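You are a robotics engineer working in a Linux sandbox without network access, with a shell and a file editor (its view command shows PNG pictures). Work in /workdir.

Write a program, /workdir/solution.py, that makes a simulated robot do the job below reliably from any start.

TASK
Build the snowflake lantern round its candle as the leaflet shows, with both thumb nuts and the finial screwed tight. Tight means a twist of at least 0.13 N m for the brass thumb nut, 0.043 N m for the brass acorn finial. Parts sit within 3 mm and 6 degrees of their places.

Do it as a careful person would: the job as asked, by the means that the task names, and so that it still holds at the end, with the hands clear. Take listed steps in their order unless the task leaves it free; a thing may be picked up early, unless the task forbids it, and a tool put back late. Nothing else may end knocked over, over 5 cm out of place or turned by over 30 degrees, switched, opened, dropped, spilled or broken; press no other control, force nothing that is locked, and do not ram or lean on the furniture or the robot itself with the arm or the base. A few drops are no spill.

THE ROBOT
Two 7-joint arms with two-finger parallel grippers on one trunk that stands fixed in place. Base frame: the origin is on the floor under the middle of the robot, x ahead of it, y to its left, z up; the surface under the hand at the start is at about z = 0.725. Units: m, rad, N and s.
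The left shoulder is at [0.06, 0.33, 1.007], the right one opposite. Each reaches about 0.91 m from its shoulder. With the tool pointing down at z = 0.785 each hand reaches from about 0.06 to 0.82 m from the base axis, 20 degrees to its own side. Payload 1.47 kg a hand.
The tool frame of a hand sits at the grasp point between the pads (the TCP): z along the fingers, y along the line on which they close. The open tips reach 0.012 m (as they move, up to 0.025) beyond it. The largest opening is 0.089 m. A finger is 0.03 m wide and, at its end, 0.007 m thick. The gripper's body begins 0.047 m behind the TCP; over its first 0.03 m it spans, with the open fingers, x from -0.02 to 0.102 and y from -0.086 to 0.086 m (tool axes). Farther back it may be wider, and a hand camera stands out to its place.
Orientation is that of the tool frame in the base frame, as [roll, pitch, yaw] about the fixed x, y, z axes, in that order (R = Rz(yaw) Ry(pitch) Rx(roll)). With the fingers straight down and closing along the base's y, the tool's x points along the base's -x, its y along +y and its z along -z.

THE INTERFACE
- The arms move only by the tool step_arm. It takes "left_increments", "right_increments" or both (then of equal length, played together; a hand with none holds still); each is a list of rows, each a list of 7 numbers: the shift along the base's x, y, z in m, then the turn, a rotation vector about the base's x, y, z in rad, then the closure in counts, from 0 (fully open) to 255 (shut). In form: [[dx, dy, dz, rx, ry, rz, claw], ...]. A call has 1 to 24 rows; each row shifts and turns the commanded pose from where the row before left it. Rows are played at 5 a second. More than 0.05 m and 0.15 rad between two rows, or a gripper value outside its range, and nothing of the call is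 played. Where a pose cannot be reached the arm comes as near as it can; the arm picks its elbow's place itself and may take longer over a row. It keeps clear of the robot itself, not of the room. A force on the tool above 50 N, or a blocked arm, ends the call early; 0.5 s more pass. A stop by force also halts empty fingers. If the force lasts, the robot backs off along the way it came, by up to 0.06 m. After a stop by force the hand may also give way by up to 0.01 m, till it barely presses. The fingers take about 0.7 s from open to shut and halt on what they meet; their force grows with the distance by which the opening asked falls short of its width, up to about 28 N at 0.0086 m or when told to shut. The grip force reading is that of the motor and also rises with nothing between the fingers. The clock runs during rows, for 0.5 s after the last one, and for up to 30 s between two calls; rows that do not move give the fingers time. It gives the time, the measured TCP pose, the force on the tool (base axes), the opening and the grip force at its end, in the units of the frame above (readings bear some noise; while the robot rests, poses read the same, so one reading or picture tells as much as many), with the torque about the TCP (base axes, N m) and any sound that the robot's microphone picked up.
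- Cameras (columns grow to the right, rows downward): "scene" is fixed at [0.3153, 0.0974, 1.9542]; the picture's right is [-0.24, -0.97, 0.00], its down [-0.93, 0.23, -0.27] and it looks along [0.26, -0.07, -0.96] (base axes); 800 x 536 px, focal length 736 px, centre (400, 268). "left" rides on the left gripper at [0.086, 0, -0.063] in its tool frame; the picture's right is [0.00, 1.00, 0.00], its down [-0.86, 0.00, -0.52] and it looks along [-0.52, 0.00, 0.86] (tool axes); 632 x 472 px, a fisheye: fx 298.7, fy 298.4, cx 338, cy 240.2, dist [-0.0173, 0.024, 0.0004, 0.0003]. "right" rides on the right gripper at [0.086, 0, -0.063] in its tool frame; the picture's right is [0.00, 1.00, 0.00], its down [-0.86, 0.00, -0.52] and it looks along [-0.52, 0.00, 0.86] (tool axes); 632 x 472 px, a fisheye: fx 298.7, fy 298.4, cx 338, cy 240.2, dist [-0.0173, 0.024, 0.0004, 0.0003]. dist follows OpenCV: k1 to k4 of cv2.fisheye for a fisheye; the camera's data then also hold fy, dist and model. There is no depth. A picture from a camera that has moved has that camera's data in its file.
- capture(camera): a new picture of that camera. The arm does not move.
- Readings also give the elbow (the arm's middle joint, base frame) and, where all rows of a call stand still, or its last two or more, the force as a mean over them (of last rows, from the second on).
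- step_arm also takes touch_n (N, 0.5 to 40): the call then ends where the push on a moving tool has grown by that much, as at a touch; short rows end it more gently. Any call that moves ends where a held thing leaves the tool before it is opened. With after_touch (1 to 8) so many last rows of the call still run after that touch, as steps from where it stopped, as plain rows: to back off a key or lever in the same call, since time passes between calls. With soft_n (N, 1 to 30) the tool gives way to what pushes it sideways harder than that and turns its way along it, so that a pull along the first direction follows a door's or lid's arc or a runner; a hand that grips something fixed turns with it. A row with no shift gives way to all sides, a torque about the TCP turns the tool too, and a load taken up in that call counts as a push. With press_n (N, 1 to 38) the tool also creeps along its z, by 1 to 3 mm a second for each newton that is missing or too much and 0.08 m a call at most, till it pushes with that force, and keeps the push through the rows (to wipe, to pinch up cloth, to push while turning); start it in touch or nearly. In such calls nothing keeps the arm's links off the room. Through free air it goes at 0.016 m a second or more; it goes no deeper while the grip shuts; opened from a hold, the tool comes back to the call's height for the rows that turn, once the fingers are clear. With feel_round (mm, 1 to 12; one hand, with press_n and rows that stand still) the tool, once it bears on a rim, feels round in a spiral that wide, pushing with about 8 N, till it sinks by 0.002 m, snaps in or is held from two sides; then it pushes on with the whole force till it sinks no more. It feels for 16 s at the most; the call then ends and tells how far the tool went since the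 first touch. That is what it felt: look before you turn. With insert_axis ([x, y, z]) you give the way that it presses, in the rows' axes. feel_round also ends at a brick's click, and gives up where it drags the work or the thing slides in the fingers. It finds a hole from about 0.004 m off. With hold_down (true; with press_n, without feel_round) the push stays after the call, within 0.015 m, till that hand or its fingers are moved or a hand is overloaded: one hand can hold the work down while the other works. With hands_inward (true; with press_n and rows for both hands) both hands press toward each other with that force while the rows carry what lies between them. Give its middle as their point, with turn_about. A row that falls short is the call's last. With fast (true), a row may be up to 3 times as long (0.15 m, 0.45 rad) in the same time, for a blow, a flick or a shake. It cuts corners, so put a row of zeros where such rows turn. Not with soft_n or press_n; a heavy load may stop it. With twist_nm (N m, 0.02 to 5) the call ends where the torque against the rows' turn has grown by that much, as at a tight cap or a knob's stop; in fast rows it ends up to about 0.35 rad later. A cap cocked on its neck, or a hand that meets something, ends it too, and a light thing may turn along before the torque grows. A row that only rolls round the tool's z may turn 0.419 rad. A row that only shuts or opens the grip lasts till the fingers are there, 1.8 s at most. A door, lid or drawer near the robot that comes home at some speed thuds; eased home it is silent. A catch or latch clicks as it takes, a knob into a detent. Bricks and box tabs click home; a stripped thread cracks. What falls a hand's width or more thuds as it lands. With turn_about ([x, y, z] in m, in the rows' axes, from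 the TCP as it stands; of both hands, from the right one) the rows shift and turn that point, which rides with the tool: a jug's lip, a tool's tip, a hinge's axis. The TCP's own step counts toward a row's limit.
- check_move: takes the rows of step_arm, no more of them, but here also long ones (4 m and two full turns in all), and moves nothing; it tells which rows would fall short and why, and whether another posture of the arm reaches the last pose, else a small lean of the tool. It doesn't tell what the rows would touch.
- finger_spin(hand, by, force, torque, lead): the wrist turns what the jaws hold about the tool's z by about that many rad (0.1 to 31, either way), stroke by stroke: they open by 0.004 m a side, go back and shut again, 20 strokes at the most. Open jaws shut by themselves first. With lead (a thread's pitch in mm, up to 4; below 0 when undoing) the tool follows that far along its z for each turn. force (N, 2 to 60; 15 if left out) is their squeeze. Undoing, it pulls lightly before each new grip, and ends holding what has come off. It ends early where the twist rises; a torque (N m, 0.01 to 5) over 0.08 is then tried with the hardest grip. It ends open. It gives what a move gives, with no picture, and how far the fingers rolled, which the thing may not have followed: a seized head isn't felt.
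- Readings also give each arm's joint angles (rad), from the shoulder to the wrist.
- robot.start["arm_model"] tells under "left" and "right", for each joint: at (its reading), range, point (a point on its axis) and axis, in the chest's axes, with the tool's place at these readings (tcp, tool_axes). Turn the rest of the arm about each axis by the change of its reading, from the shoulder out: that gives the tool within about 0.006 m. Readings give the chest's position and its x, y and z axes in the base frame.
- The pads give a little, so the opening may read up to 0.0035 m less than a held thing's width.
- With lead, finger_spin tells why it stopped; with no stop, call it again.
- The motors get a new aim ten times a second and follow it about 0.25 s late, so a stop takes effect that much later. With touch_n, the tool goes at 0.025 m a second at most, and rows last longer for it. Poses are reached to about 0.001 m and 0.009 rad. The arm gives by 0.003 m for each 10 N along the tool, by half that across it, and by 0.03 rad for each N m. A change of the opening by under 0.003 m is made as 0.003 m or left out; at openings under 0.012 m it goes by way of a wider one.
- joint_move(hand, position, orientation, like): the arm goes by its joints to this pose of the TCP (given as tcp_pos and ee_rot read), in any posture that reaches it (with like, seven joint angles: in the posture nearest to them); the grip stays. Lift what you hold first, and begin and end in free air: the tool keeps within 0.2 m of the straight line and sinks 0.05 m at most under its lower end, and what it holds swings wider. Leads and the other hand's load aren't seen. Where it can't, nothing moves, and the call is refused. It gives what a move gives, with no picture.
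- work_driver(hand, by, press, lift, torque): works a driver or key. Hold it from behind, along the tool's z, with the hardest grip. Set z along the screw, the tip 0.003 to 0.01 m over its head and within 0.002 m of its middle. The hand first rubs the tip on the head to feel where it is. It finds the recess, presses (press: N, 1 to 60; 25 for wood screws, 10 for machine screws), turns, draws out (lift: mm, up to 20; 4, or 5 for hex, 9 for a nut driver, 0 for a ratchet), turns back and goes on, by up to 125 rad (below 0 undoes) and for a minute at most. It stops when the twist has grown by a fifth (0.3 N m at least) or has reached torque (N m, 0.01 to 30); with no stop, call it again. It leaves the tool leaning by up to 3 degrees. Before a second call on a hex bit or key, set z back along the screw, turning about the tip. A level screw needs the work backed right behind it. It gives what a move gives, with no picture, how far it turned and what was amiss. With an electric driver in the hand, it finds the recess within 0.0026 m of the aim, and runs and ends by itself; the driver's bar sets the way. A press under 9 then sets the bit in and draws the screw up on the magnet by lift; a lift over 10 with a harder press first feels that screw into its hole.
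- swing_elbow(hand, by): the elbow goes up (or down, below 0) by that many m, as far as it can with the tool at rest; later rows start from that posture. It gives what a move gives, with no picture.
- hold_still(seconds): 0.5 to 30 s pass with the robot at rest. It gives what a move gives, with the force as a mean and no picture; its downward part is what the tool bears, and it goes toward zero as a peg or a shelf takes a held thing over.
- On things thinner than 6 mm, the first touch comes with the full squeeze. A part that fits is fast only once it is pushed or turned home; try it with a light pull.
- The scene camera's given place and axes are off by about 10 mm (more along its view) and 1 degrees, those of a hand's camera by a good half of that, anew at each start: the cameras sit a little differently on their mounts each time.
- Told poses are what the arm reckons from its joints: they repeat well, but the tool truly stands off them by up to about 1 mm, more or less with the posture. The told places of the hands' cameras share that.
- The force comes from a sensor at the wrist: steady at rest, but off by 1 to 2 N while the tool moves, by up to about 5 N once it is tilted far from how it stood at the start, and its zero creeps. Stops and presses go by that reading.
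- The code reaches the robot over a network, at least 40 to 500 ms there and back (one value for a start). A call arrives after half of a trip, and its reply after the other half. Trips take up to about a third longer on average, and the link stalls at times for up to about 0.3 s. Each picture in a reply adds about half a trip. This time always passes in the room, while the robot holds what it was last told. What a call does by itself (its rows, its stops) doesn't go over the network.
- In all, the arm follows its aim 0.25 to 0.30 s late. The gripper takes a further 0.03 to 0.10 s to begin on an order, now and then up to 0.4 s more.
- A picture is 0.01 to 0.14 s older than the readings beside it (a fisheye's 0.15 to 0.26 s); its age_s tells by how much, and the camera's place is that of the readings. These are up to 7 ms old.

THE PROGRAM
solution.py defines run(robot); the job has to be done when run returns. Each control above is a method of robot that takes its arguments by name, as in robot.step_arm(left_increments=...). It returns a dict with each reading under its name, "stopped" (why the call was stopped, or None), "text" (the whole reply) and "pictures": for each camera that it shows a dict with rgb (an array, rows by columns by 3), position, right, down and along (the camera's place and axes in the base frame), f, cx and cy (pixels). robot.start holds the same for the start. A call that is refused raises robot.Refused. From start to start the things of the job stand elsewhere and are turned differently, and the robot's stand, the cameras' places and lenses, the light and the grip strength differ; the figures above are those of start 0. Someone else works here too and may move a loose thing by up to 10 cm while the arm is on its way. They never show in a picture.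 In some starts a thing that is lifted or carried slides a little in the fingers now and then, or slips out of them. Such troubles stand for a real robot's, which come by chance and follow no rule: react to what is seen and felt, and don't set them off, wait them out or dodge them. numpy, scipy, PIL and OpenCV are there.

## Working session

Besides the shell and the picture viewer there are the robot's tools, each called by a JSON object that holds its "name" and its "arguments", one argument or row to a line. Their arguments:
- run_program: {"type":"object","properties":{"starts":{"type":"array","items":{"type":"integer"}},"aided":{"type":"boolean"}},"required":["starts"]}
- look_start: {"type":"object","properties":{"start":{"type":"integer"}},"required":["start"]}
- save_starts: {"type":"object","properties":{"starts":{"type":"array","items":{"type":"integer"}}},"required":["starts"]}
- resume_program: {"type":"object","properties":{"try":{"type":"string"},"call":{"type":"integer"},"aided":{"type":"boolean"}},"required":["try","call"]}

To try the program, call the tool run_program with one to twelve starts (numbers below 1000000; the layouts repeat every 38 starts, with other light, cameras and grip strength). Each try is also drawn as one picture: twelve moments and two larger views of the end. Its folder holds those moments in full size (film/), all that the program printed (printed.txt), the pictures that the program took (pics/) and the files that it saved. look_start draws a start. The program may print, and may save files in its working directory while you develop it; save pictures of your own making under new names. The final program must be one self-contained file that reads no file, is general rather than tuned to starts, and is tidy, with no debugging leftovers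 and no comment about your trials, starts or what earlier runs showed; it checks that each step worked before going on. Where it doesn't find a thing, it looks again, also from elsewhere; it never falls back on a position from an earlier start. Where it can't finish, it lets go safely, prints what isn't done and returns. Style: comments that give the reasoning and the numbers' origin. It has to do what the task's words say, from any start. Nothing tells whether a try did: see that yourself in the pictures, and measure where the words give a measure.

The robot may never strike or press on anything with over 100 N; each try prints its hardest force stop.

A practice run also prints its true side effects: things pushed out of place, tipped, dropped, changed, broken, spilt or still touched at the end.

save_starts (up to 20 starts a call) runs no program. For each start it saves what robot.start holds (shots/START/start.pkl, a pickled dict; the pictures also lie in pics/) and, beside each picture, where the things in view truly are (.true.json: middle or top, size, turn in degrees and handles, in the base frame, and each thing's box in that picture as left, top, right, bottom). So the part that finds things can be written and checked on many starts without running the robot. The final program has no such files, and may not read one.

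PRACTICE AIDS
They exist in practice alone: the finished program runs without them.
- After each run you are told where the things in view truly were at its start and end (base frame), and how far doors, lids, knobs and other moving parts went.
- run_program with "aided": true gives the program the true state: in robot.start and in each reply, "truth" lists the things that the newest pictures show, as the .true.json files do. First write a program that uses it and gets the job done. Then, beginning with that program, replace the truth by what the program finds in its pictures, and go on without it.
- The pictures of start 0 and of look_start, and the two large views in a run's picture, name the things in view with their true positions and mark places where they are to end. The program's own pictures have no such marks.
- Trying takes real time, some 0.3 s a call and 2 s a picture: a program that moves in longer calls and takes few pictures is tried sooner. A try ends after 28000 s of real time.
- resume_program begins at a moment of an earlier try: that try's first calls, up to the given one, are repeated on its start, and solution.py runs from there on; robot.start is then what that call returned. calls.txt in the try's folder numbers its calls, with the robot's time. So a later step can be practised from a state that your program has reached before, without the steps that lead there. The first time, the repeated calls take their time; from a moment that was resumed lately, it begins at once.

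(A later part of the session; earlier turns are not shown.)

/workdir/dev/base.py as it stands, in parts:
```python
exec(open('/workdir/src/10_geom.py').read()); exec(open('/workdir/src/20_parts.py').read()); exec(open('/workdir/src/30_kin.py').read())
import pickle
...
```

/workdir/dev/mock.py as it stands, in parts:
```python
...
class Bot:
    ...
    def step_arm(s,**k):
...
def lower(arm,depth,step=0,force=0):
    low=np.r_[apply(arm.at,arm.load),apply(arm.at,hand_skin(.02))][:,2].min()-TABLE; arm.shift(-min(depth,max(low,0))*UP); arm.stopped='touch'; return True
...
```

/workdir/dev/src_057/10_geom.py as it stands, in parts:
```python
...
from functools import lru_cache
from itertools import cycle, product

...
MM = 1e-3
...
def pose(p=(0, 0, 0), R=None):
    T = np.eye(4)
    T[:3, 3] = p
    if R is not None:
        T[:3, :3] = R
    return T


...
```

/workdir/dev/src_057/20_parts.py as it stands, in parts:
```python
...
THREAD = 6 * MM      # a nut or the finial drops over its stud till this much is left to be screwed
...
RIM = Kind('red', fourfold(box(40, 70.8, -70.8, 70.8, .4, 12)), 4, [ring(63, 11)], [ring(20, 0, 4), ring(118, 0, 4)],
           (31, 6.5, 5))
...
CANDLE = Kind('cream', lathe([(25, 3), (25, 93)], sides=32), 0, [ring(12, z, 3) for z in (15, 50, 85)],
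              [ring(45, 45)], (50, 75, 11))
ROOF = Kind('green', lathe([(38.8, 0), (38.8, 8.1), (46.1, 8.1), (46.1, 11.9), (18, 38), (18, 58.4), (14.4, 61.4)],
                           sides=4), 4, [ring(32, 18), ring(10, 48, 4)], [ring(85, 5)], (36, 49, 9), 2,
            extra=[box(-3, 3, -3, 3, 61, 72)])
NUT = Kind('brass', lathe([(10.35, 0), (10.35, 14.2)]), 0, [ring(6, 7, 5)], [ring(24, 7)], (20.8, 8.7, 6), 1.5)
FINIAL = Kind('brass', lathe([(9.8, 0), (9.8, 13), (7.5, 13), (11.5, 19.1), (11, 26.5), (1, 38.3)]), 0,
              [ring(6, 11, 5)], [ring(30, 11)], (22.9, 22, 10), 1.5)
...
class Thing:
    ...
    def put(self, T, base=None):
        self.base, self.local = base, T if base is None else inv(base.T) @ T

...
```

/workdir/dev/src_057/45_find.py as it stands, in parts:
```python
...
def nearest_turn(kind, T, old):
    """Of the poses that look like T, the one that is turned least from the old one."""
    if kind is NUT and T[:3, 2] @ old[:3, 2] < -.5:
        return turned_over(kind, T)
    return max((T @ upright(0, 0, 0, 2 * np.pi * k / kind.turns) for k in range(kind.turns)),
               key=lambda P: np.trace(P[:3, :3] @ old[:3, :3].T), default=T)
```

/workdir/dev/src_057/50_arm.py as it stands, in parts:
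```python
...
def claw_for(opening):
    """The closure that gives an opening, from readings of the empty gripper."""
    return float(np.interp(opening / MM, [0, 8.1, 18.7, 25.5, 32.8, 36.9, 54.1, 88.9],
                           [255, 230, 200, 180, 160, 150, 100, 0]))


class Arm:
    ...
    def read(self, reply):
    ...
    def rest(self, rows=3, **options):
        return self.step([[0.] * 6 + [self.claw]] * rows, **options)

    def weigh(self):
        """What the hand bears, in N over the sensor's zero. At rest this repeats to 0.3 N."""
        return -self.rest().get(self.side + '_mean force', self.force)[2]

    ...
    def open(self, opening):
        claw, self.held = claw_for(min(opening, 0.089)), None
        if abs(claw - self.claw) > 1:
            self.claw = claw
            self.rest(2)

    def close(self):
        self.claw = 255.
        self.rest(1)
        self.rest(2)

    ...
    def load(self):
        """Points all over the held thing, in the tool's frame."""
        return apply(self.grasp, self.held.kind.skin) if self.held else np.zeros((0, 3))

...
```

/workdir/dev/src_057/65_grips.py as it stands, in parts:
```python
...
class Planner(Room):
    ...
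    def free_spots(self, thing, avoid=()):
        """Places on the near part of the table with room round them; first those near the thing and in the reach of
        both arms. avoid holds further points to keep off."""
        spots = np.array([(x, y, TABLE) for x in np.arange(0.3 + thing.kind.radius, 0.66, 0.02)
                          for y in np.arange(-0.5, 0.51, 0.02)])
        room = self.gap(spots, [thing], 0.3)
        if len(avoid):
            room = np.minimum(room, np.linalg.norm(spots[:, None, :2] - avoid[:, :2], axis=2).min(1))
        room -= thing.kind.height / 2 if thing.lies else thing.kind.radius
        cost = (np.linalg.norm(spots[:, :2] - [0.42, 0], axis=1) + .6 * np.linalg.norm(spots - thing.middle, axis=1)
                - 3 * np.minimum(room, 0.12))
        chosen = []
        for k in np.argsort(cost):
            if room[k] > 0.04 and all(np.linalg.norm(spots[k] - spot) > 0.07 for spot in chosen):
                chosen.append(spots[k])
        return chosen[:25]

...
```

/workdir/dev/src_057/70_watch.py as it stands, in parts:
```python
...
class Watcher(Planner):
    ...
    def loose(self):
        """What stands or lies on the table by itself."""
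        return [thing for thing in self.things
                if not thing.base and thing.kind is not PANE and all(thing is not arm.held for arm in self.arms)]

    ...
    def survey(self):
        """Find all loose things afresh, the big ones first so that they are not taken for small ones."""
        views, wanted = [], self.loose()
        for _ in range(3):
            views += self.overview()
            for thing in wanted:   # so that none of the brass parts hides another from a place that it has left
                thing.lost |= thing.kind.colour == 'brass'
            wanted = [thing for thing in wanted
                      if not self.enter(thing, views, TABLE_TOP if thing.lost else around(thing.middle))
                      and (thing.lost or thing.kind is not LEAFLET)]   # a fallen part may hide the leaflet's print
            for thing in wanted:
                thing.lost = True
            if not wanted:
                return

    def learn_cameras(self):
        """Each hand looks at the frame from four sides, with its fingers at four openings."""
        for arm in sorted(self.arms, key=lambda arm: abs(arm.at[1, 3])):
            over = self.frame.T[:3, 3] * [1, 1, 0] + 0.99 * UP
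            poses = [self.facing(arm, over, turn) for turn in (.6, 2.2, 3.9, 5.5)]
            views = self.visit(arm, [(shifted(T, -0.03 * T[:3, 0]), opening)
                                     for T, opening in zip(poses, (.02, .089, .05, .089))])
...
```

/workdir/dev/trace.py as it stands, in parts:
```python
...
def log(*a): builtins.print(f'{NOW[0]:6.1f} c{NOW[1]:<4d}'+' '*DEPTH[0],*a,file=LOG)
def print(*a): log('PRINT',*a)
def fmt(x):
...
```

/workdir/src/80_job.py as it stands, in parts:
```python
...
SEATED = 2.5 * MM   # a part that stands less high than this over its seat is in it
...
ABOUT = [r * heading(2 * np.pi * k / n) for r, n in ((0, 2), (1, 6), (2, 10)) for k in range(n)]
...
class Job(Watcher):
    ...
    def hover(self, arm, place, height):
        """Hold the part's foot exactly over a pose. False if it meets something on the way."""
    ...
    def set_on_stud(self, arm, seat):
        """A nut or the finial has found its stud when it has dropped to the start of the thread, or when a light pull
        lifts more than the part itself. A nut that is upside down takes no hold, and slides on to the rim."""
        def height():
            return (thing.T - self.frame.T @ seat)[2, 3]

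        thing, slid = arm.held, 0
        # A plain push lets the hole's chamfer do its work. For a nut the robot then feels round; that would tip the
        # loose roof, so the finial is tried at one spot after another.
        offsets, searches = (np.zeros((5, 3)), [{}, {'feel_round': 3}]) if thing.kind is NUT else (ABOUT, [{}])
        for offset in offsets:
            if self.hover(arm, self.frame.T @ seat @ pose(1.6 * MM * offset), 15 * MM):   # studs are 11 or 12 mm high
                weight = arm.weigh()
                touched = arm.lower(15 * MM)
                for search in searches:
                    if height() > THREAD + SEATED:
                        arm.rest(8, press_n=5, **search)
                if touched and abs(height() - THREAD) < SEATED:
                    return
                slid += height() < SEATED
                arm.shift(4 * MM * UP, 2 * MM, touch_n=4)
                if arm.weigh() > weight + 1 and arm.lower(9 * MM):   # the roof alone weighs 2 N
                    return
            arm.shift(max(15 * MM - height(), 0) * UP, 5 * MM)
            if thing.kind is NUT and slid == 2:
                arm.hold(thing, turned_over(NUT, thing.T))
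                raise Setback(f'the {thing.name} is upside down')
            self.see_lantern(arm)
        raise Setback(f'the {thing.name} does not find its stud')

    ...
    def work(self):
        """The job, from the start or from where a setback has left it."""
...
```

```bash
cd /workdir && sed -n '300,452p' runs/058_start203/log.txt | grep -v " look \| park \|swing_el\|enter True [flhr]" | cut -c1-250
```

```text
1038.6 c588    = see 0.0013 nut <0.5160 -0.1696 0.7353 y118.4 t90.0> ttilt 90 err [0.6, -0.4, -0.7] yaw 0.4 
1040.3 c590    = see 0.0005 nut <0.5158 -0.1693 0.7353 y117.9 t90.0> ttilt 90 err [0.5, 0.0, -0.7] yaw -0.1 
1048.9 c595   = take True op 0.0205 
1048.9 c595   put_down right <0.4233 -0.1476 0.7553 y-60.0 t44.2>
1057.5 c599    = see_in_hand None grasp [-8.9, 0.0, 24.7] tilt 29.1  ttilt 29 err [-0.4, 0.8, -1.0] yaw 38.0 
1063.6 c601     STOP in row 12 (right hand): the force on the tool changed by as mu [0.4229, -0.148, 0.7534] [-1.1, 0.4, 0.1] [-0.03, -0.1, 0.1] {}
1063.6 c601    = lower True (0.0160)<0.4229 -0.1480 0.7534 y-60.3 t44.4>[-1.1  0.4  0.1] foot 0.7296 
1066.8 c603   take left nut <0.4300 -0.1605 0.7534 y37.0 t0.0>
1080.5 c610     = enter False nut <0.4300 -0.1605 0.7250 y0.0 t0.0> ttilt 0 err [0.0, -1.5, 0.1] yaw 14.0 
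1080.5 c610  PRINT Setback: the nut is not where it was
1080.5 c610  draw_back
1080.5 c610  survey
1126.4 c638   = enter True nut <0.3505 -0.0003 0.7250 y0.0 t0.0> ttilt 180 err [1.5, -0.3, 0.1] yaw 6.0 cpu 4
1126.4 c638   = enter True other nut <0.4303 -0.1595 0.7392 y0.0 t0.0> ttilt 0 err [0.3, -0.5, 0.1] yaw 14.0 cpu 4
1126.4 c638  build_in nut
1126.4 c638   take left nut <0.3505 -0.0003 0.7534 y101.3 t0.0>
1152.8 c644    = see 0.0015 nut <0.3517 -0.0011 0.7250 y0.0 t0.0> ttilt 180 err [2.7, -1.1, 0.1] yaw 6.0 
1154.5 c646    = see 0.0015 nut <0.3513 -0.0025 0.7250 y0.0 t0.0> ttilt 180 err [2.3, -2.5, 0.1] yaw 6.0 
1166.3 c654   = take True op 0.0205 
1166.3 c654   bring left
1175.5 c660    = see_in_hand None grasp [-0.3, -0.0, 28.2] tilt 0.2  ttilt 180 err [1.2, 1.7, 0.5] yaw 5.5 
1175.5 c660    = see 0.0012 frame <0.5532 0.0375 0.7250 y96.6 t0.0> ttilt 0 err [1.2, 0.5, -6.0] yaw -0.4 
1175.5 c660   = bring <-0.0560 -0.0560 0.1580 y0.0 t0.0>  
1175.5 c660   set_on_stud left <-0.0560 -0.0560 0.1580 y0.0 t0.0>
1178.5 c662    = hover True <0.6151 -0.0120 0.9265 y-83.4 t0.1> 
1179.7 c663    = weigh -0.6400  
1181.7 c664     STOP in row 6 (left hand): the force on the tool changed by as much [0.6153, -0.0121, 0.9237] [1.6, -0.3, 1.8] [0.04, 0.25, -0.01] {}
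1181.7 c664    = lower True (0.0150)<0.6153 -0.0121 0.9237 y-83.4 t0.1>[ 1.6 -0.3  1.8] foot 0.8955 
1188.6 c666    STOP in row 8 (left hand): it sank and bears again, or is held from [0.6163, -0.0095, 0.9118] [1.1, -0.1, 1.3] [-0.01, 0.27, 0.0] {'the left tool went since the first touch': [0.0008, 0.0026, -0.0119]}
1191.4 c668    = weigh -0.7500  
1192.9 c670    = see_in_hand None grasp [-0.3, -0.0, 28.2] tilt 0.5  ttilt 180 err [1.8, 1.9, 0.5] yaw 5.4 
1192.9 c670    = see 0.0004 frame <0.5533 0.0377 0.7250 y96.5 t0.0> ttilt 0 err [0.3, -0.3, -6.0] yaw -0.5 
1196.5 c673    = hover True <0.6153 -0.0123 0.9264 y-83.4 t0.0> 
1197.8 c674    = weigh -0.6500  
1199.8 c675     STOP in row 6 (left hand): the force on the tool changed by as much [0.6152, -0.0123, 0.9238] [1.4, -0.1, 1.5] [0.02, 0.26, 0.0] {}
1199.8 c675    = lower True (0.0150)<0.6152 -0.0123 0.9238 y-83.4 t0.0>[ 1.4 -0.1  1.5] foot 0.8956 
1206.5 c677    STOP in row 8 (left hand): it sank and bears again, or is held from [0.6167, -0.0099, 0.9121] [1.6, -0.5, 1.6] [0.03, 0.26, 0.0] {'the left tool went since the first touch': [0.0014, 0.0022, -0.012]}
1209.2 c679    = weigh -0.6500  
1210.7 c680  PRINT Setback: the nut is upside down
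1210.7 c680  draw_back
1212.2 c681  put_back left
1212.2 c681   put_down left <0.3504 0.0002 0.7532 y96.6 t0.1>
1221.3 c686    = see_in_hand None grasp [-0.3, 0.0, 14.0] tilt 0.2  ttilt 180 err [1.6, -2.0, -0.4] yaw 5.3 
1227.0 c688     STOP in row 11 (left hand): the force on the tool changed by as muc [0.3499, 0.0004, 0.7532] [1.4, -0.2, 1.4] [0.03, 0.25, 0.0] {}
1227.0 c688    = lower True (0.0160)<0.3499 0.0004 0.7532 y97.0 t0.4>[ 1.4 -0.2  1.4] foot 0.7392 
1229.7 c690  build_in other nut
1229.7 c690   take left other nut <0.4202 -0.1671 0.7548 y37.1 t52.7>
1239.6 c695    = see 0.0008 other nut <0.4308 -0.1601 0.7392 y0.0 t0.0> ttilt 0 err [0.8, -1.1, 0.1] yaw 14.0 
1241.3 c697    = see 0.0002 other nut <0.4309 -0.1599 0.7392 y0.0 t0.0> ttilt 0 err [0.9, -0.9, 0.1] yaw 14.0 
1253.1 c705   = take True op 0.0208 
1253.1 c705   put_down left <0.4139 -0.1670 0.7557 y-157.1 t20.1>
1262.0 c710    = see_in_hand None grasp [-5.2, -0.0, 19.1] tilt 72.5  ttilt 73 err [3.0, 0.1, 1.0] yaw 7.8 
1267.0 c712     STOP in row 8 (left hand): the force on the tool changed by as much [0.414, -0.1668, 0.7566] [2.0, -0.6, 0.9] [0.04, 0.3, 0.06] {}
1267.0 c712    = lower True (0.0160)<0.4140 -0.1668 0.7566 y-157.3 t20.1>[ 2.  -0.6  0.9] foot 0.7404 
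1269.8 c714   take left other nut <0.4379 -0.1567 0.7558 y22.9 t17.2>
1275.3 c716    JUMP [1.079613699210258, 0.6471145337700523, 0.0, 1.6608891939044748, -0.4691695888322427, 0.8597337402209589, -1.350550646577062] -> [1.054, 0.649, 0.033, 1.658, -0.497, 0.867, -1.333] None [0.3996, -0.1732, 0.7984] [0.3997, -0.1729, 
1282.8 c720    = see 0.0087 other nut <0.4172 -0.1574 0.7353 y21.9 t90.0> ttilt 90 err [1.8, 0.3, 0.3] yaw -0.1 
1284.5 c722    = see 0.0001 other nut <0.4172 -0.1574 0.7353 y22.1 t90.0> ttilt 90 err [1.8, 0.3, 0.3] yaw 0.1 
1296.4 c730   = take True op 0.0205 
1296.4 c730   put_down left <0.4180 -0.1671 0.7553 y30.0 t44.2>
1299.3 c733    = see_in_hand None grasp [-7.7, -0.0, 23.7] tilt 28.6  ttilt 151 err [1.4, -0.1, 0.4] yaw -17.2 
1305.4 c735     STOP in row 11 (left hand): the force on the tool changed by as muc [0.4181, -0.167, 0.7538] [1.8, -0.4, 0.9] [0.0, 0.26, 0.13] {}
1305.4 c735    = lower True (0.0160)<0.4181 -0.1670 0.7538 y30.3 t44.3>[ 1.8 -0.4  0.9] foot 0.7314 
1308.1 c737   take left other nut <0.4306 -0.1597 0.7534 y-22.9 t0.0>
1314.7 c742    = see 0.0030 other nut <0.4278 -0.1608 0.7250 y0.0 t0.0> ttilt 180 err [1.8, 0.2, 0.1] yaw -45.0 
1316.4 c744    = see 0.0002 other nut <0.4278 -0.1610 0.7250 y0.0 t0.0> ttilt 180 err [1.8, -0.0, 0.1] yaw -45.0 
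1329.2 c753   = take True op 0.0208 
1329.2 c753   bring left
1333.2 c756    = see_in_hand None grasp [-0.1, 0.0, 27.5] tilt 0.5  ttilt 179 err [1.1, 1.0, 0.1] yaw 44.8 
1333.2 c756    = see 0.0010 frame <0.5531 0.0383 0.7250 y96.7 t0.0> ttilt 0 err [0.1, 0.3, -6.0] yaw -0.3 
1333.2 c756   = bring <-0.0560 -0.0560 0.1580 y0.0 t0.0>  
1333.2 c756   set_on_stud left <-0.0560 -0.0560 0.1580 y0.0 t0.0>
1339.4 c761    = hover True <0.6154 -0.0110 0.9253 y-83.2 t0.3> 
1340.7 c762    = weigh -0.7200  
1344.8 c763    = lower False (0.0150)<0.6156 -0.0111 0.9110 y-83.2 t0.3>[ 1.7 -0.4  0.9] foot 0.8835 
1347.5 c765    = weigh -0.7500  
1349.0 c767    = see_in_hand None grasp [-0.1, 0.0, 27.5] tilt 0.3  ttilt 179 err [0.9, 1.0, 0.1] yaw 44.8 
1349.0 c767    = see 0.0009 frame <0.5535 0.0380 0.7250 y96.5 t0.0> ttilt 0 err [0.5, -0.0, -6.0] yaw -0.5 
1354.8 c772    = hover True <0.6149 -0.0115 0.9261 y-83.7 t0.3> 
1356.1 c773    = weigh -0.7300  
1359.4 c774     STOP in row 13 (left hand): the force on the tool changed by as muc [0.6155, -0.0107, 0.9153] [3.1, 0.3, 0.4] [0.05, 0.22, 0.0] {}
1359.4 c774    = lower True (0.0150)<0.6155 -0.0107 0.9153 y-83.7 t0.3>[3.1 0.3 0.4] foot 0.8878 
1360.7 c775   screw
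1365.0 c776    = wind_back None [0.61, 0.68, -0.1, 1.22, 0.08, 1.23, 1.36] 
1419.4 c782    SPIN {'hand': 'left', 'by': 15, 'lead': 1.0, 'torque': 0.2} {'stopped': None, 'time_s': 1419.4, 'fingers rolled': 14.992, 'strokes': 6} [0.616, -0.0106, 0.9177] [0.02, 0.27, 0.01] [0.361, 0.703, 0.298, 1.21, -0.213, 1.253, -0.927]
1423.9 c783    = wind_back None [0.63, 0.69, -0.12, 1.22, 0.07, 1.24, 1.36] 
1478.5 c789    SPIN {'hand': 'left', 'by': 15, 'lead': 1.0, 'torque': 0.2} {'stopped': None, 'time_s': 1478.5, 'fingers rolled': 14.992, 'strokes': 6} [0.6163, -0.0105, 0.9155] [0.07, 0.29, 0.02] [0.354, 0.7, 0.304, 1.223, -0.211, 1.239, -0.949]
1483.0 c790    = wind_back None [0.63, 0.68, -0.12, 1.23, 0.07, 1.22, 1.35] 
1537.4 c796    SPIN {'hand': 'left', 'by': 15, 'lead': 1.0, 'torque': 0.2} {'stopped': None, 'time_s': 1537.4, 'fingers rolled': 14.992, 'strokes': 6} [0.6165, -0.0102, 0.9125] [0.01, 0.27, -0.01] [0.363, 0.716, 0.298, 1.203, -0.213, 1.257, -0.939]
1541.9 c797    = wind_back None [0.63, 0.7, -0.12, 1.21, 0.07, 1.24, 1.35] 
1573.8 c801    SPIN {'hand': 'left', 'by': 8, 'lead': 0.1, 'torque': 0.16} {'stopped': None, 'time_s': 1573.8, 'fingers rolled': 7.994, 'strokes': 4} [0.6159, -0.0108, 0.9121] [0.02, 0.28, -0.01] [0.435, 0.696, 0.18, 1.22, -0.126, 1.234, -0.267]
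1577.3 c802    = wind_back None [0.63, 0.7, -0.12, 1.22, 0.08, 1.23, 1.39] 
1606.9 c804    SPIN {'hand': 'left', 'by': 8, 'lead': 0.1, 'torque': 0.16} {'stopped': None, 'time_s': 1606.9, 'fingers rolled': 7.994, 'strokes': 4} [0.6158, -0.0106, 0.9119] [0.06, 0.3, 0.0] [0.433, 0.689, 0.176, 1.232, -0.113, 1.223, -0.229]
1610.3 c805    = wind_back None [0.62, 0.68, -0.12, 1.24, 0.09, 1.21, 1.39] 
1644.2 c811    SPIN {'hand': 'left', 'by': 8, 'lead': 0.1, 'torque': 0.16} {'stopped': None, 'time_s': 1644.2, 'fingers rolled': 7.994, 'strokes': 4} [0.6157, -0.011, 0.9118] [0.07, 0.28, 0.0] [0.442, 0.702, 0.171, 1.21, -0.124, 1.243, -0.215]
1647.7 c812    = wind_back None [0.64, 0.7, -0.12, 1.21, 0.07, 1.24, 1.4] 
1681.5 c818    SPIN {'hand': 'left', 'by': 8, 'lead': 0.1, 'torque': 0.16} {'stopped': None, 'time_s': 1681.5, 'fingers rolled': 7.994, 'strokes': 4} [0.6162, -0.0106, 0.9127] [0.09, 0.28, 0.0] [0.433, 0.695, 0.178, 1.22, -0.115, 1.234, -0.227]
1685.0 c819    = wind_back None [0.63, 0.7, -0.12, 1.22, 0.08, 1.24, 1.4] 
1715.7 c822    SPIN {'hand': 'left', 'by': 8, 'lead': 0.1, 'torque': 0.16} {'stopped': None, 'time_s': 1715.7, 'fingers rolled': 7.994, 'strokes': 4} [0.6157, -0.01, 0.9131] [0.14, 0.25, 0.01] [0.435, 0.695, 0.176, 1.22, -0.119, 1.236, -0.22]
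1719.1 c823    = wind_back None [0.63, 0.7, -0.12, 1.21, 0.08, 1.24, 1.4] 
1753.3 c829    SPIN {'hand': 'left', 'by': 8, 'lead': 0.1, 'torque': 0.16} {'stopped': None, 'time_s': 1753.3, 'fingers rolled': 7.994, 'strokes': 4} [0.6162, -0.0101, 0.9108] [0.15, 0.24, -0.01] [0.435, 0.695, 0.176, 1.225, -0.12, 1.229, -0.222]
1757.0 c830    = wind_back None [0.63, 0.69, -0.12, 1.23, 0.08, 1.22, 1.4] 
1786.2 c832    SPIN {'hand': 'left', 'by': 8, 'lead': 0.1, 'torque': 0.16} {'stopped': None, 'time_s': 1786.2, 'fingers rolled': 7.994, 'strokes': 4} [0.617, -0.0105, 0.9125] [0.17, 0.17, 0.0] [0.429, 0.695, 0.178, 1.22, -0.11, 1.23, -0.218]
1786.2 c832  PRINT Not done: the other nut is on its stud, but does not screw down tight
1786.2 c832  wind_up
1786.2 c832   draw_back
```

```bash
cd /workdir && cat src/45_find.py && grep -n "c610" runs/058_start203/log.txt | cut -c1-200; ls dev
```

```text
# ---------------------------------------------------------------- finding things

ON_TABLE = [0.03, 0.03, 0, 0, 0, .4]   # how far a fit may shift and turn a thing that stands on the table


def lying(kind):
    """A round thing on its side, with its middle over the origin and its top toward +x.
    The finial rests on its foot and its wider acorn, which lifts its axis by 4.7 degrees."""
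    R = rotation([0, np.pi / 2 - np.radians(4.7) * (kind is FINIAL), 0])
    low = (kind.shape.points @ R.T)[:, 2].min()
    return pose((-kind.height / 2, 0, -low), R)


def spot_of(kind, T):
    """The point of the table under a thing's middle."""
    return apply(T, kind.height / 2 * UP) * [1, 1, 0] + TABLE * UP


def turned_over(kind, T):
    return T @ pose(kind.height * UP, np.diag([1, -1, -1]))


def around(p, reach=0.15):
    """An area round a point; someone may move a thing by 0.1 m."""
    return p[0] - reach, p[0] + reach, p[1] - reach, p[1] + reach


def sweep(kind, views, masks, area, yaw=0., step=None):
    """Spots of an area (x0, x1, y0, y1) where the pictures agree that the thing's colour fills its core and is
    missing from its halo, the best first. What is printed on the leaflet lies at another spot in each picture."""
    step = step or np.clip(kind.radius / 6, 3 * MM, 6 * MM)
    spots = np.stack(np.meshgrid(np.arange(*area[:2], step), np.arange(*area[2:], step), [TABLE]), -1)[:, :, 0]
    points = apply(upright(0, 0, 0, yaw), np.r_[kind.core, kind.halo])
    core = np.arange(len(points)) < len(kind.core)
    total, weight = 0, .3   # a spot that hardly any picture shows scores low
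    for view, clear in zip(views, masks):
        uv = view.project((spots[:, :, None] + points).astype(np.float32))
        seen = lookup(clear, uv)
        if kind in (CANDLE, NUT):   # where its top is burnt out it has no colour
            seen[..., core] &= ~view.burnt(uv[:, :, core])
        colour = lookup(view.map(kind.colour), uv)
        colour[..., ~core] = np.maximum(colour[..., ~core], .7 * lookup(view.map('other'), uv[:, :, ~core]))
        colour *= seen
        inner, outer = (colour[..., k].sum(2) / np.maximum(1, seen[..., k].sum(2)) for k in (core, ~core))
        share = seen[..., core].mean(2) ** 2 * (seen[..., ~core].mean(2) > .3)
        share = share * np.minimum(1, 0.45 / np.linalg.norm(spots - view.camera[:3, 3], axis=2)) ** 3
        total, weight = total + share * (inner - outer), weight + share
    score = ndimage.gaussian_filter(total / weight, .7)
    peak = (score == ndimage.maximum_filter(score, 7)) & (score > .2)
    return sorted(zip(score[peak], spots[peak]), key=lambda found: -found[0])


def likeness(kind, views, masks, T):
    """How much of the silhouette has the thing's colour, less how much of a band round it has."""
    inner, outer = [[0.]], [[0.]]
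    for view, clear in zip(views, masks):
        shape, colour = view.silhouette(kind.shape, T), view.map(kind.colour)
        band = cv2.distanceTransform(1 - shape, cv2.DIST_L2, 3)
        inner.append(colour[clear & (band == 0)])
        outer.append(colour[clear & (band > 1) & (band < 2 + min(12, .2 * len(inner[-1]) ** .5))])
    return np.concatenate(inner).mean() - np.concatenate(outer).mean()


def fit_on_table(kind, views, masks, T, reaches=(10, 6, 3, 2)):
    """Fit a thing that keeps its height and its tilt."""
    free = np.array(ON_TABLE) * [1, 1, 1, 1, 1, kind.turns > 0 or tilt_of(T) > 1]
    return fit(kind.shape, kind.colour, views, masks, T, free, reaches, about=pose(spot_of(kind, T)))


def fit_freely(kind, views, masks, T, reaches=(14, 10, 6, 3, 2), spread=(0.02, .3)):
    return fit(kind.shape, kind.colour, views, masks, T, np.repeat(spread, 3), reaches,
               about=pose(apply(T, kind.height / 2 * UP)))


def judged(kind, views, masks, T, share):
    """(score, pose) of a fit. True things score 0.5 to 0.9, false ones under 0.4."""
    return (share + likeness(kind, views, masks, T)) / 2, T


def best_of(scored):
    return max(scored, key=lambda pair: pair[0], default=(0., None))


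def nearest_views(views, masks, spot, count=3):
    """The pictures that show a spot best: from near by, in the clear, and not burnt out."""
    near = np.argsort([np.linalg.norm(view.camera[:3, 3] - spot) + 9 * ~lookup(clear, view.project(spot))
                       + .3 * view.burnt(view.project(spot + ring(6, 14))).mean()
                       for view, clear in zip(views, masks)])[:count]
    return [views[k] for k in near], [masks[k] for k in near]


def hole(view, T, middle):
    """By how much the 6 mm hole at a point of a part's face is darker than what is round it (a logarithm)."""
    uv = view.project(apply(T, middle + np.r_[ring(2, 0), ring(7.5, 0)]))
    light = np.log(view.sample('light', uv)[:, 0] + .01)
    return np.median(light[8:]) - light[:8]


def identify(kind, views, masks, spot, lies):
    """The score and the best pose on the table for a kind of thing near a spot. lies: whether it is expected on its
    side, or None."""
    def fitted(T):
        score, T = judged(kind, *shown, *fit_on_table(kind, *shown, T))
        return score - .12 * (lies not in (None, tilt_of(T) > 1)), T

    def likeliest(yaws, rest):
        return sorted(yaws, key=lambda yaw: -likeness(kind, *shown, upright(*spot, yaw) @ rest))

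    def bore(T):
        return np.mean([np.clip(hole(view, T, kind.height * UP * (apply(inv(T), view.camera[:3, 3])[2] > 0)), 0, 1)
                        for view in shown[0]])

    shown = nearest_views(views, masks, spot)
    if kind.turns:
        yaws = likeliest(np.arange(0, 2 * np.pi / kind.turns, np.pi / 12), np.eye(4))
        return best_of(fitted(upright(*spot, yaw)) for yaw in yaws[:2])
    fits = [fitted(upright(*spot))]
    for _ in range(2):   # the axis is only found at the right spot, and that only by a fit
        axis = likeliest(np.arange(12) * np.pi / 12, lying(kind))[0]
        fits += [fitted(upright(*spot, axis + k * np.pi) @ lying(kind)) for k in range(2 if kind is FINIAL else 1)]
        spot = spot_of(kind, best_of(fits[1:])[1])
    # From 45 degrees above, only its bore tells a standing nut from a lying one.
    return max(fits, key=lambda found: found[0] + (.2 * bore(found[1]) if kind is NUT else 0))


def tumbled(kind, views, others, area, floor):
    """The score and the best pose for a thing that may lie any way over a floor. Poses are bred from the best of a
    random lot, till one has all its points on the thing's colour in all pictures. What is hidden counts a little."""
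    random, middle = np.random.default_rng(0), kind.height / 2 * UP
    points = random.choice(kind.shape.points, 40) - middle
    masks = [view.clear(others if floor == TABLE else ()) for view in views]   # nothing hides the lantern's top
    low, high = np.array([(area[0], area[2], floor), (area[1], area[3], floor + 0.1)])
    p, R = random.uniform(low, high, (20000, 3)), Rotation.random(20000, random).as_matrix()
    for spread in np.geomspace(1, .08, 12):
        placed = (p[:, None] + points @ R.transpose(0, 2, 1)).astype(np.float32)
        score = -20 * np.maximum(0, floor - placed[..., 2].min(1))
        for view, clear in zip(views, masks):
            colour = cv2.GaussianBlur(np.where(clear, view.map(kind.colour), .15), (0, 0), 8 * spread)
            score += lookup(colour, view.project(placed)).mean(1) / len(views)
        order = np.argsort(-score)
        T = pose(p[order[0]], R[order[0]]) @ pose(-middle)
        parents = np.repeat(order[:150], 20)
        p = p[parents] + random.normal(0, 0.015 * spread, (len(parents), 3))
        R = Rotation.from_rotvec(random.normal(0, .4 * spread, (len(parents), 3))).as_matrix() @ R[parents]
    if kind is RIM and T[2, 2] < 0:   # its two faces are alike
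        T = turned_over(kind, T)
    shown = nearest_views(views, [view.clear(others, Thing('', kind, T)) for view in views], apply(T, middle), 4)
    return judged(kind, *shown, *fit_freely(kind, *shown, T))


def find_leaflet(views, masks, area):
    """It faces the robot. Gives its score and its pose."""
    def best(area, degrees, step):
        return best_of((score + .2, upright(*spot, yaw)) for yaw in np.radians(degrees)
                       for score, spot in sweep(LEAFLET, views, masks, area, yaw, step)[:1])

    score, T = best(area, np.arange(-12, 13, 4), 6 * MM)
    if T is None:
        return score, T
    return best(around(T[:3, 3], 0.02), np.degrees(yaw_of(T)) + np.arange(-3, 4), 2 * MM)


def find(thing, views, others, area):
    """The pose of a thing in an area, or None."""
    kind, masks = thing.kind, [view.clear(others) for view in views]
    if kind is LEAFLET:
        score, T = find_leaflet(views, masks, area)
        return T if score > .45 else None
    # Through its panes the frame's colour is too pale for the sweep, but it is likely to be where it was.
    spots = [thing.T[:3, 3]] * (kind in (FRAME, CAGE) and bool(thing.T[:3, 3].any()))
    spots += [spot for _, spot in sweep(kind, views, masks, area)[:3 if kind.turns else 4]]
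    # Things may lie right in front of the leaflet or lean on it; brass is not mistaken for its print.
    others = [other for other in others if other.kind is not LEAFLET]
    rival, found = {NUT: FINIAL, FINIAL: NUT}.get(kind), []
    if rival:
        masks = [view.clear(others) for view in views]
    for spot in spots:
        score, T = identify(kind, views, masks, spot, None if thing.fell else thing.lies)
        if not rival or identify(rival, views, masks, spot, rival is FINIAL)[0] < score + .05:
            found.append((score, T))
    if thing.fell and kind in (RIM, ROOF):
        tops = [(around(other.middle, 0.08), TABLE + POST_TOP) for other in others if other.kind in (FRAME, CAGE)]
        for place in [(area, TABLE), *tops]:
            score, T = tumbled(kind, views, others, *place)
            if Thing('', kind, T).askew:
                found.append((score - .04, T))
    score, T = best_of(found)
    return T if score > .45 else None


def turn_to_marks(kind, views, masks, T):
    """The frame's studs and the rim's holes lie on the diagonal from (-x, -y) to (x, y): turn T so."""
    marks = []
    for corner in np.array([(1, 1, 0), (-1, 1, 0), (-1, -1, 0), (1, -1, 0)]) * POST_AT:
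        seen = [0.]
        for view, clear in zip(views, masks):
            if kind is RIM:   # a hole may be darker or, where the table shows through it, lighter
                uv = view.project(apply(T, corner + ring(7.5, 12)))
                mark = abs(hole(view, T, corner + 12 * MM * UP)).mean()
            else:
                uv = view.project(apply(T, corner + np.r_[ring(1, 156, 4), ring(1, 164, 4)]))
                mark = view.sample('brass', uv).mean()
            seen += [mark] if lookup(clear, uv).all() else []
        marks.append(np.sum(seen) / max(1, len(seen) - .5))
    return T if marks[0] + marks[2] >= marks[1] + marks[3] else T @ upright(0, 0, 0, np.pi / 2)


def nearest_turn(kind, T, old):
    """Of the poses that look like T, the one that is turned least from the old one."""
    if kind is NUT and T[:3, 2] @ old[:3, 2] < -.5:
        return turned_over(kind, T)
    return max((T @ upright(0, 0, 0, 2 * np.pi * k / kind.turns) for k in range(kind.turns)),
               key=lambda P: np.trace(P[:3, :3] @ old[:3, :3].T), default=T)
313:1080.5 c610     look 63 left <0.4292 -0.1596 0.8284 y37.1 t0.1>
314:1080.5 c610     = enter False nut <0.4300 -0.1605 0.7250 y0.0 t0.0> ttilt 0 err [0.0, -1.5, 0.1] yaw 14.0 
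315:1080.5 c610  PRINT Setback: the nut is not where it was
316:1080.5 c610  draw_back
317:1080.5 c610  survey
318:1080.5 c610   park right
armshots.py
ba1.pkl
ba1.py
ba2.pkl
ba2.py
ba3.pkl
ba3.py
ba4.py
balls.txt
base.py
build.py
drops.py
hook.py
lg.sh
m2.py
mc.sh
mock.py
mock0.py
mont.py
mounts.pkl
mounts2.pkl
mv.py
off.py
res.txt
resume.py
s_blind.py
s_drop.py
s_flip.py
s_hold.py
s_screw.py
s_spin.py
sh.py
sh.sh
slides.py
slips.py
src_027
src_034
src_038
src_052
src_057
sum.py
survey.py
t1.py
t10.py
t11.py
t12.py
t13.py
t14.py
t15.py
t16.py
t17.py
t18.py
t19.py
t2.py
t20.py
t21.py
t22.py
t23.py
t24.py
t3.py
t30.py
t31.py
t32.py
t33.py
t34.py
t35.py
t36.py
t37.py
t38.py
t4.py
t40.py
t41.py
t42.py
t43.py
t44.py
t5.py
t6.py
t7.py
t8.py
t9.py
top.py
tr.py
trace.py
vis.py
vis0.py
```

```bash
cd /workdir && cat > dev/shot.py <<'EOF'
import pickle,sys,cv2,numpy as np
run,tag=sys.argv[1],sys.argv[2]
f=open(f'runs/{run}/shots.pkl','rb')
while True:
    s=pickle.load(f)
    if s['tag']==tag: break
rgb=cv2.imdecode(s['pic']['rgb'],1)
cv2.imwrite('view/shot.png',rgb[:,:,::-1])
for t in s['things']: print(t[0],np.round(t[1][:3,3],4),t[2:],round(t[1][2,2],2))
EOF
python dev/shot.py 058_start203 610
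```

```text
frame [0.5533 0.0381 0.725 ] (None, False, False) 1.0
leaflet [0.924 0.004 0.725] (None, False, False) 1.0
rim [0.5533 0.0381 0.871 ] ('frame', False, False) 1.0
holder [0.6412 0.2406 0.725 ] (None, False, False) 1.0
roof [0.8373 0.348  0.725 ] (None, False, False) 1.0
candle [0.5533 0.0381 0.738 ] ('frame', False, False) 1.0
finial [0.7304 0.4005 0.7348] (None, False, False) 0.08
nut [ 0.43   -0.1605  0.725 ] (None, False, False) 1.0
other nut [ 0.3509 -0.      0.7392] (None, False, False) -1.0
pane [ 0.5593 -0.0176  0.745 ] ('frame', False, False) 1.0
pane [0.5472 0.0938 0.745 ] ('frame', False, False) 1.0
pane [0.6089 0.0442 0.745 ] ('frame', False, False) 1.0
pane [0.4976 0.032  0.745 ] ('frame', False, False) 1.0
```

View /workdir/view/shot.png

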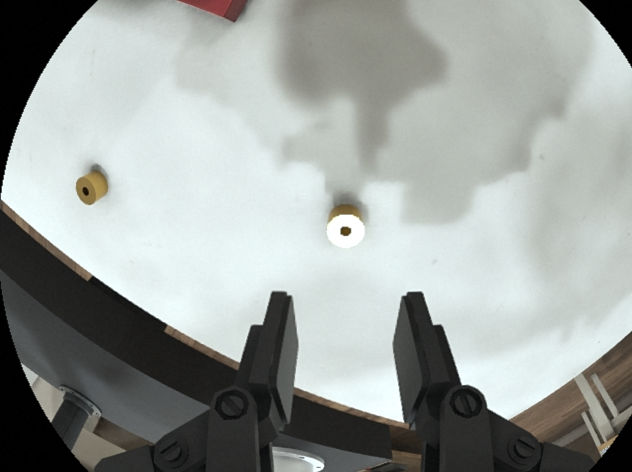

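```bash
cd /workdir && python - <<'EOF'
def sub(p,old,new):
    s=open(p).read(); assert s.count(old)==1,(p,old); open(p,'w').write(s.replace(old,new))
sub('src/70_watch.py','''        views, wanted = [], self.loose()
        for _ in range(3):
''','''        views, wanted = [], self.loose()
        nuts = [(thing, thing.T) for thing in wanted if thing.kind is NUT]
        for _ in range(3):
''')
sub('src/70_watch.py','''                thing.lost = True
            if not wanted:
                return
''','''                thing.lost = True
            if not wanted:
                break
        # The nuts look alike. The one that has stayed at its place keeps what is known of which end is its top.
        if len(nuts) == 2 and not any(nut.lost for nut, _ in nuts):
            found = min(permutations(nut.T for nut, _ in nuts),
                        key=lambda poses: min(np.linalg.norm((T - old)[:2, 3]) for T, (_, old) in zip(poses, nuts)))
            for T, (nut, old) in zip(found, nuts):
                nut.put(nearest_turn(NUT, T, old))
''')
sub('src/10_geom.py','from itertools import cycle, product','from itertools import cycle, permutations, product')
sub('src/80_job.py','''        # A plain push lets the hole's chamfer do its work. For a nut the robot then feels round; that would tip the
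        # loose roof, so the finial is tried at one spot after another.
        offsets, searches = (np.zeros((5, 3)), [{}, {'feel_round': 3}]) if thing.kind is NUT else (ABOUT, [{}])
        for offset in offsets:
            if self.hover(arm, self.frame.T @ seat @ pose(1.6 * MM * offset), 15 * MM):   # studs are 11 or 12 mm high
                weight = arm.weigh()
                touched = arm.lower(15 * MM)
                for search in searches:
                    if height() > THREAD + SEATED:
                        arm.rest(8, press_n=5, **search)
                if touched and abs(height() - THREAD) < SEATED:
                    return
''','''        # For a nut the robot feels round; that would tip the loose roof, so the finial is tried spot after spot.
        for offset in np.zeros((5, 3)) if thing.kind is NUT else ABOUT:
            if self.hover(arm, self.frame.T @ seat @ pose(1.6 * MM * offset), 15 * MM):   # studs are 11 or 12 mm high
                weight = arm.weigh()
                if arm.lower(15 * MM):   # a push lets the hole's chamfer work, and tells a seat from a mere rub
                    arm.rest(8, press_n=5)
                if thing.kind is NUT and height() > THREAD + SEATED:
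                    arm.rest(8, press_n=5, feel_round=3)
                if abs(height() - THREAD) < SEATED:
                    return
''')
sub('src/65_grips.py','''        """Places on the near part of the table with room round them; first those near the thing and in the reach of
        both arms. avoid holds further points to keep off."""
''','''        """Places on the near part of the table with room round them; first those near the thing, in the reach of
        both arms and well back from the table's edge (x = 0.3). avoid holds further points to keep off."""
''')
sub('src/65_grips.py','''                - 3 * np.minimum(room, 0.12))
''','''                - 3 * np.minimum(room, 0.12) - 3 * np.minimum(spots[:, 0] - 0.3, 0.15))
''')
EOF
cat dev/mc.sh; grep -n "turn_back\|wind_back" dev/mock.py; cat dev/s_drop.py; cat dev/build.py; wc -l dev/mock.py
```

```text
#!/bin/bash
# mc.sh SEED
cd /workdir; export OMP_NUM_THREADS=1
timeout 560 python dev/mock.py 0 38 2 $1 > /tmp/m0.txt 2>&1 & timeout 560 python dev/mock.py 1 38 2 $1 > /tmp/m1.txt 2>&1; wait
cat /tmp/m0.txt /tmp/m1.txt | sed -E 's/(\[[^]]*\] )(\1)+/\1x /g' | awk '{n++; if (NF>3 || $3+0>60) print} END{print n" runs"}'
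def stage(J=J,cfg=cfg):
    todo=list(cfg['drops']); bring=J.bring
    def drop(arm):
        t=arm.held
        if t.name==cfg['what'] and todo:
            name,dx,dy,h=todo.pop(0); p=J.named(name).middle
            T=shifted(arm.at,np.array([p[0]+dx,p[1]+dy,TABLE+h])-t.T[:3,3])
            ways=by_effort((J.effort(arm,P,0*UP,arm.opening,[t]),P) for P in [upright(p[0]+dx,p[1]+dy,TABLE+h,y)@inv(arm.grasp) for y in np.arange(12)*.52])
            log('STAGE',name,dx,dy,len(ways))
            if not ways: return drop(arm)
            J.travel(arm,ways[0][1]); arm.open(arm.opening+.03); arm.rest(5); t.lost=t.fell=True
            arm.look(); log('TRUTH',[(x['name'][:9],x['centre'],x['tilt'],x['yaw']) for x in TRUTH[0] or [] if cfg['what'].split()[-1] in x['name']])
            raise Setback('staged')
        return bring(arm)
    J.bring=drop
    J.run()
stage()
import glob,sys
# build.py [extra files...] : concatenates src/*.py and the extras into solution.py
s=''.join(open(f).read().rstrip('\n')+'\n\n\n' for f in sorted(glob.glob('/workdir/src/*.py')))
s+=''.join(open(f).read() for f in sys.argv[1:])
open('/workdir/solution.py','w').write(s.rstrip('\n')+'\n')
89 dev/mock.py
```

```bash
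cd /workdir && cat dev/mock.py | cut -c1-220 | head -95
```

```text
# kinematic Monte Carlo of the job's logic: mock.py first last step seed
import pickle,json,sys,time,glob,traceback
for f in sorted(glob.glob('/workdir/src/*.py')): exec(compile(open(f).read(),f,'exec'))
exec('KINDS='+open('/workdir/dev/t11.py').read().split('KINDS=')[1].split("if __name__")[0])
np.set_printoptions(precision=3,suppress=True,linewidth=160)
class Bot:
    class Refused(Exception): pass
    def __init__(s,n):
        s.start=pickle.load(open(f'/workdir/shots/{n}/start.pkl','rb')); s.r=dict(s.start); s.T={}; s.q={}; s.kin={}; s.notes=[]; s.width=None
        for h in('left','right'):
            s.kin[h]=Kinematics(s.start['arm_model'][h],np.array(s.start['chest position'])); s.q[h]=np.array(s.start[h+'_joint angles']); s.T[h]=s.kin[h].forward(s.q[h])[0]
    def out(s,h,stopped=None):
        s.r.update({h+'_tcp_pos':s.T[h][:3,3],h+'_ee_rot':Rotation.from_matrix(s.T[h][:3,:3]).as_euler('xyz'),h+'_joint angles':s.q[h].copy(),'stopped':stopped}); return dict(s.r)
    def step_arm(s,**k):
        h='left' if 'left_increments' in k else 'right'
        for r in k[h+'_increments']:
            assert np.linalg.norm(r[:3])<=.05 and np.linalg.norm(r[3:6])<=.15,r
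            T=pose(s.T[h][:3,3]+r[:3],rotation(r[3:6])@s.T[h][:3,:3]); q=s.kin[h].solve(T,s.q[h],20)
            if q is None or s.kin[h].slack(q)<-.1: s.notes.append('SHORT'); break
            s.T[h],s.q[h]=T,q
            s.r[h+'_opening']=max(np.interp(r[6],[0,100,150,160,180,200,230,255],[88.9,54.1,36.9,32.8,25.5,18.7,8.1,0])*MM,s.width if r[6]==255 and s.width else 0)
        return s.out(h)
    def check_move(s,**k): return {}
    def swing_elbow(s,hand,by):
        q=s.kin[hand].posture(s.T[hand])
        if abs(s.q[hand][2])<1.2 and abs(q[4]-s.q[hand][4])<1.2: q[6]=s.q[hand][6]+wrap(q[6]-s.q[hand][6]); s.q[hand]=q if abs(q[6])<3.05 else s.q[hand]
        return s.out(hand)
    def joint_move(s,hand,like,position,orientation): s.T[hand]=pose(position,Rotation.from_euler('xyz',orientation).as_matrix()); s.q[hand]=s.kin[hand].solve(s.T[hand],like,20); s.notes.append('J'); return s.out(hand)
    def finger_spin(s,hand,**k):
        s.q[hand][6]=rng.choice([3.05,-3.05,rng.uniform(-3,3)]); s.T[hand]=s.kin[hand].forward(s.q[hand])[0]
        return {**s.out(hand,'torque asked'),'fingers rolled':38}
Arm.look=lambda s:None
def calibrate(*a): pass
def white_balance(v): return np.ones(3)
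def lower(arm,depth,step=0,force=0):
    low=np.r_[apply(arm.at,arm.load),apply(arm.at,hand_skin(.02))][:,2].min()-TABLE; arm.shift(-min(depth,max(low,0))*UP); arm.stopped='touch'; return True
Arm.lower=lower
class M(Job):
    def enter(s,t,*a): t.put(s.true[t]); t.lost=False; return True
    def track(s,v,t): return s.enter(t)
    def notice(s,*a): pass
    def see_in_hand(s,*a): pass
    def see_lantern(s,arm): return s.see(arm,s.frame)
    def place(s,t,p,r,rest,least):
        for _ in range(200):
            P=upright(*(p[:2]+r*rng.uniform(.3,1)*heading(rng.uniform(0,7))[:2]),TABLE)@rest; pts=apply(P,t.kind.skin); x=Thing('',t.kind,P)
            if s.gap(pts,[t]).min()>least and pts[:,0].min()>.27 and all(x.distance(o.middle[None])[0]>0 for o in s.others(t)): s.true[t]=P; return P
        s.true[t]=t.T
    def take(s,arm,t,g):
        s.bot.width=width_for(t,g)
        if not t.base and t.kind is not FRAME and t not in s.moved and rng.random()<.4:
            s.moved.add(t); s.place(t,t.middle,.1,shifted(t.T,-t.middle*[1,1,0]-TABLE*UP),.004); s.bot.notes.append('m-'+t.name)
        s.fresh=True; s.bot.notes.append(t.name[:3]+arm.side[0].upper()+('%d'%np.degrees(tilt_of(g)) if tilt_of(g)>.02 else '')+'e'*int(skewed(t,g)))
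        return super().take(arm,t,g)
    def put_down(s,arm,put):
        t=arm.held; super().put_down(arm,put); s.true[t]=t.T
    def let_go(s,arm,out):
        t=arm.held; super().let_go(arm,out); s.true[t]=upright(*t.T[:2,3],TABLE,yaw_of(t.T))
    def travel(s,arm,goal,again=True):
        t=arm.held
        if t and s.fresh and rng.random()<{NUT:.2,RIM:.25,CANDLE:.1,ROOF:.1,FINIAL:.1}.get(t.kind,0):
            lie=not t.kind.turns and rng.random()<.6 or t.kind is FINIAL
            s.place(t,t.middle+rng.uniform(0,.3)*(goal[:3,3]-t.middle),.08,upright(0,0,0,rng.uniform(0,7))@lying(t.kind) if lie else upright(0,0,0,rng.uniform(0,7)*(t.kind.turns>0)),.002)
            s.bot.width=0; s.bot.notes.append('DROP'+'l'*lie); arm.rest(1)
        s.fresh=False; s.goal=goal
        return super().travel(arm,goal,again)
    def set_in(s,arm,place,ledge,step): s.hover(arm,place,ledge+.005); arm.shift(-(ledge+.005)*UP)
    def set_on_stud(s,arm,seat):
        s.hover(arm,s.frame.T@seat,.015); arm.shift(-.009*UP); t=arm.held
        if t.kind is NUT and t not in s.tried and rng.random()<.5:
            s.tried.add(t); arm.shift(.018*UP); arm.hold(t,turned_over(NUT,t.T)); s.bot.notes.append('INV'); raise Setback('slipped upside down')
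def make(n):
    b=Bot(n); J=M(b); J.bot=b; W=world(n); J.true={}; J.moved=set(); J.tried=set(); J.fresh=False
    for t in J.things:
        if t.kind is not PANE: w=next(w for w in W if w.kind is t.kind); W.remove(w); J.true[t]=w.T if t.kind.turns or w.lies else upright(*w.T[:3,3])
    return b,J
if __name__=='__main__':
  import builtins
  for n in range(*map(int,sys.argv[1:4])):
    rng=np.random.default_rng(n+100*int(sys.argv[4])); b,J=make(n); t0=time.time(); bad=[]
    def print(*a):
        m=' '.join(map(str,a))
        if 'slipped' not in m and 'All parts' not in m:
            b.notes.append('['+m.replace('Setback: ','')[:50]+']'); bad.append(m)
            if len(bad)==1: pickle.dump(([(t.name,t.T,t.base and t.base.name,t.lost) for t in J.things],[(a.at,a.joints,a.opening,a.held and a.held.name) for a in J.arms],J.goal),open(f'/tmp/mock_{n}_{sys.argv[4]}.pkl','
    try: J.run()
    except Exception: b.notes.append(traceback.format_exc()[-500:]); bad.append('Not')
    ok=not any('Not' in m for m in bad)
    builtins.print(n,'ok' if ok else 'FAIL','%.0fs'%(time.time()-t0),(' '.join(b.notes)[-420:] if len(sys.argv)<7 else ' '.join(b.notes)[:600]) if bad or 'SHORT' in b.notes or len(sys.argv)>5 else '',flush=True)
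```

```bash
cd /workdir && cat > dev/inject.py <<'EOF'

# ======== DEV: staged drops, to practise the recoveries
_rng=np.random.default_rng(int(abs(time.time()*1e3))%2**31); _count=Counter(); _fresh=[False]
CHANCE={NUT:.55,FINIAL:.3,ROOF:.2,RIM:.2,CANDLE:.15}
_take=Job.take
def take(self,arm,thing,grip):
    r=_take(self,arm,thing,grip); _fresh[0]=bool(r); return r
Job.take=take
_play=Arm.play
def play(self,poses,**o):
    t=self.held
    if t and _fresh[0] and len(poses)>3 and not o:
        _fresh[0]=False
        if _count[t.name]<2 and _rng.random()<CHANCE.get(t.kind,0):
            _count[t.name]+=1
            k=int(_rng.integers(2,min(8,len(poses))))
            rows=self.rows(poses[:k+2])
            for r in rows[k-1:]: r[6]=claw_for(self.opening+.012)
            self.read(self.robot.step_arm(**{self.side+'_increments':rows})); log('STAGED',t.name,fmt(self.at))
            self.close()
    return _play(self,poses,**o)
Arm.play=play
EOF
cat >> dev/trace.py <<'EOF'
_rest=Arm.rest
def rest(self,rows=3,**o):
    r=_rest(self,rows,**o)
    if 'press_n' in o and self.held: log('PUSHED',o,'foot %.4f'%self.held.T[2,3])
    return r
Arm.rest=rest
EOF
bash dev/mc.sh 11
```

```text
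38 runs
```

```bash
cd /workdir && cp -r src dev/src_059 && python dev/build.py dev/trace.py dev/inject.py && wc -l solution.py
```

```text
2240 solution.py
```

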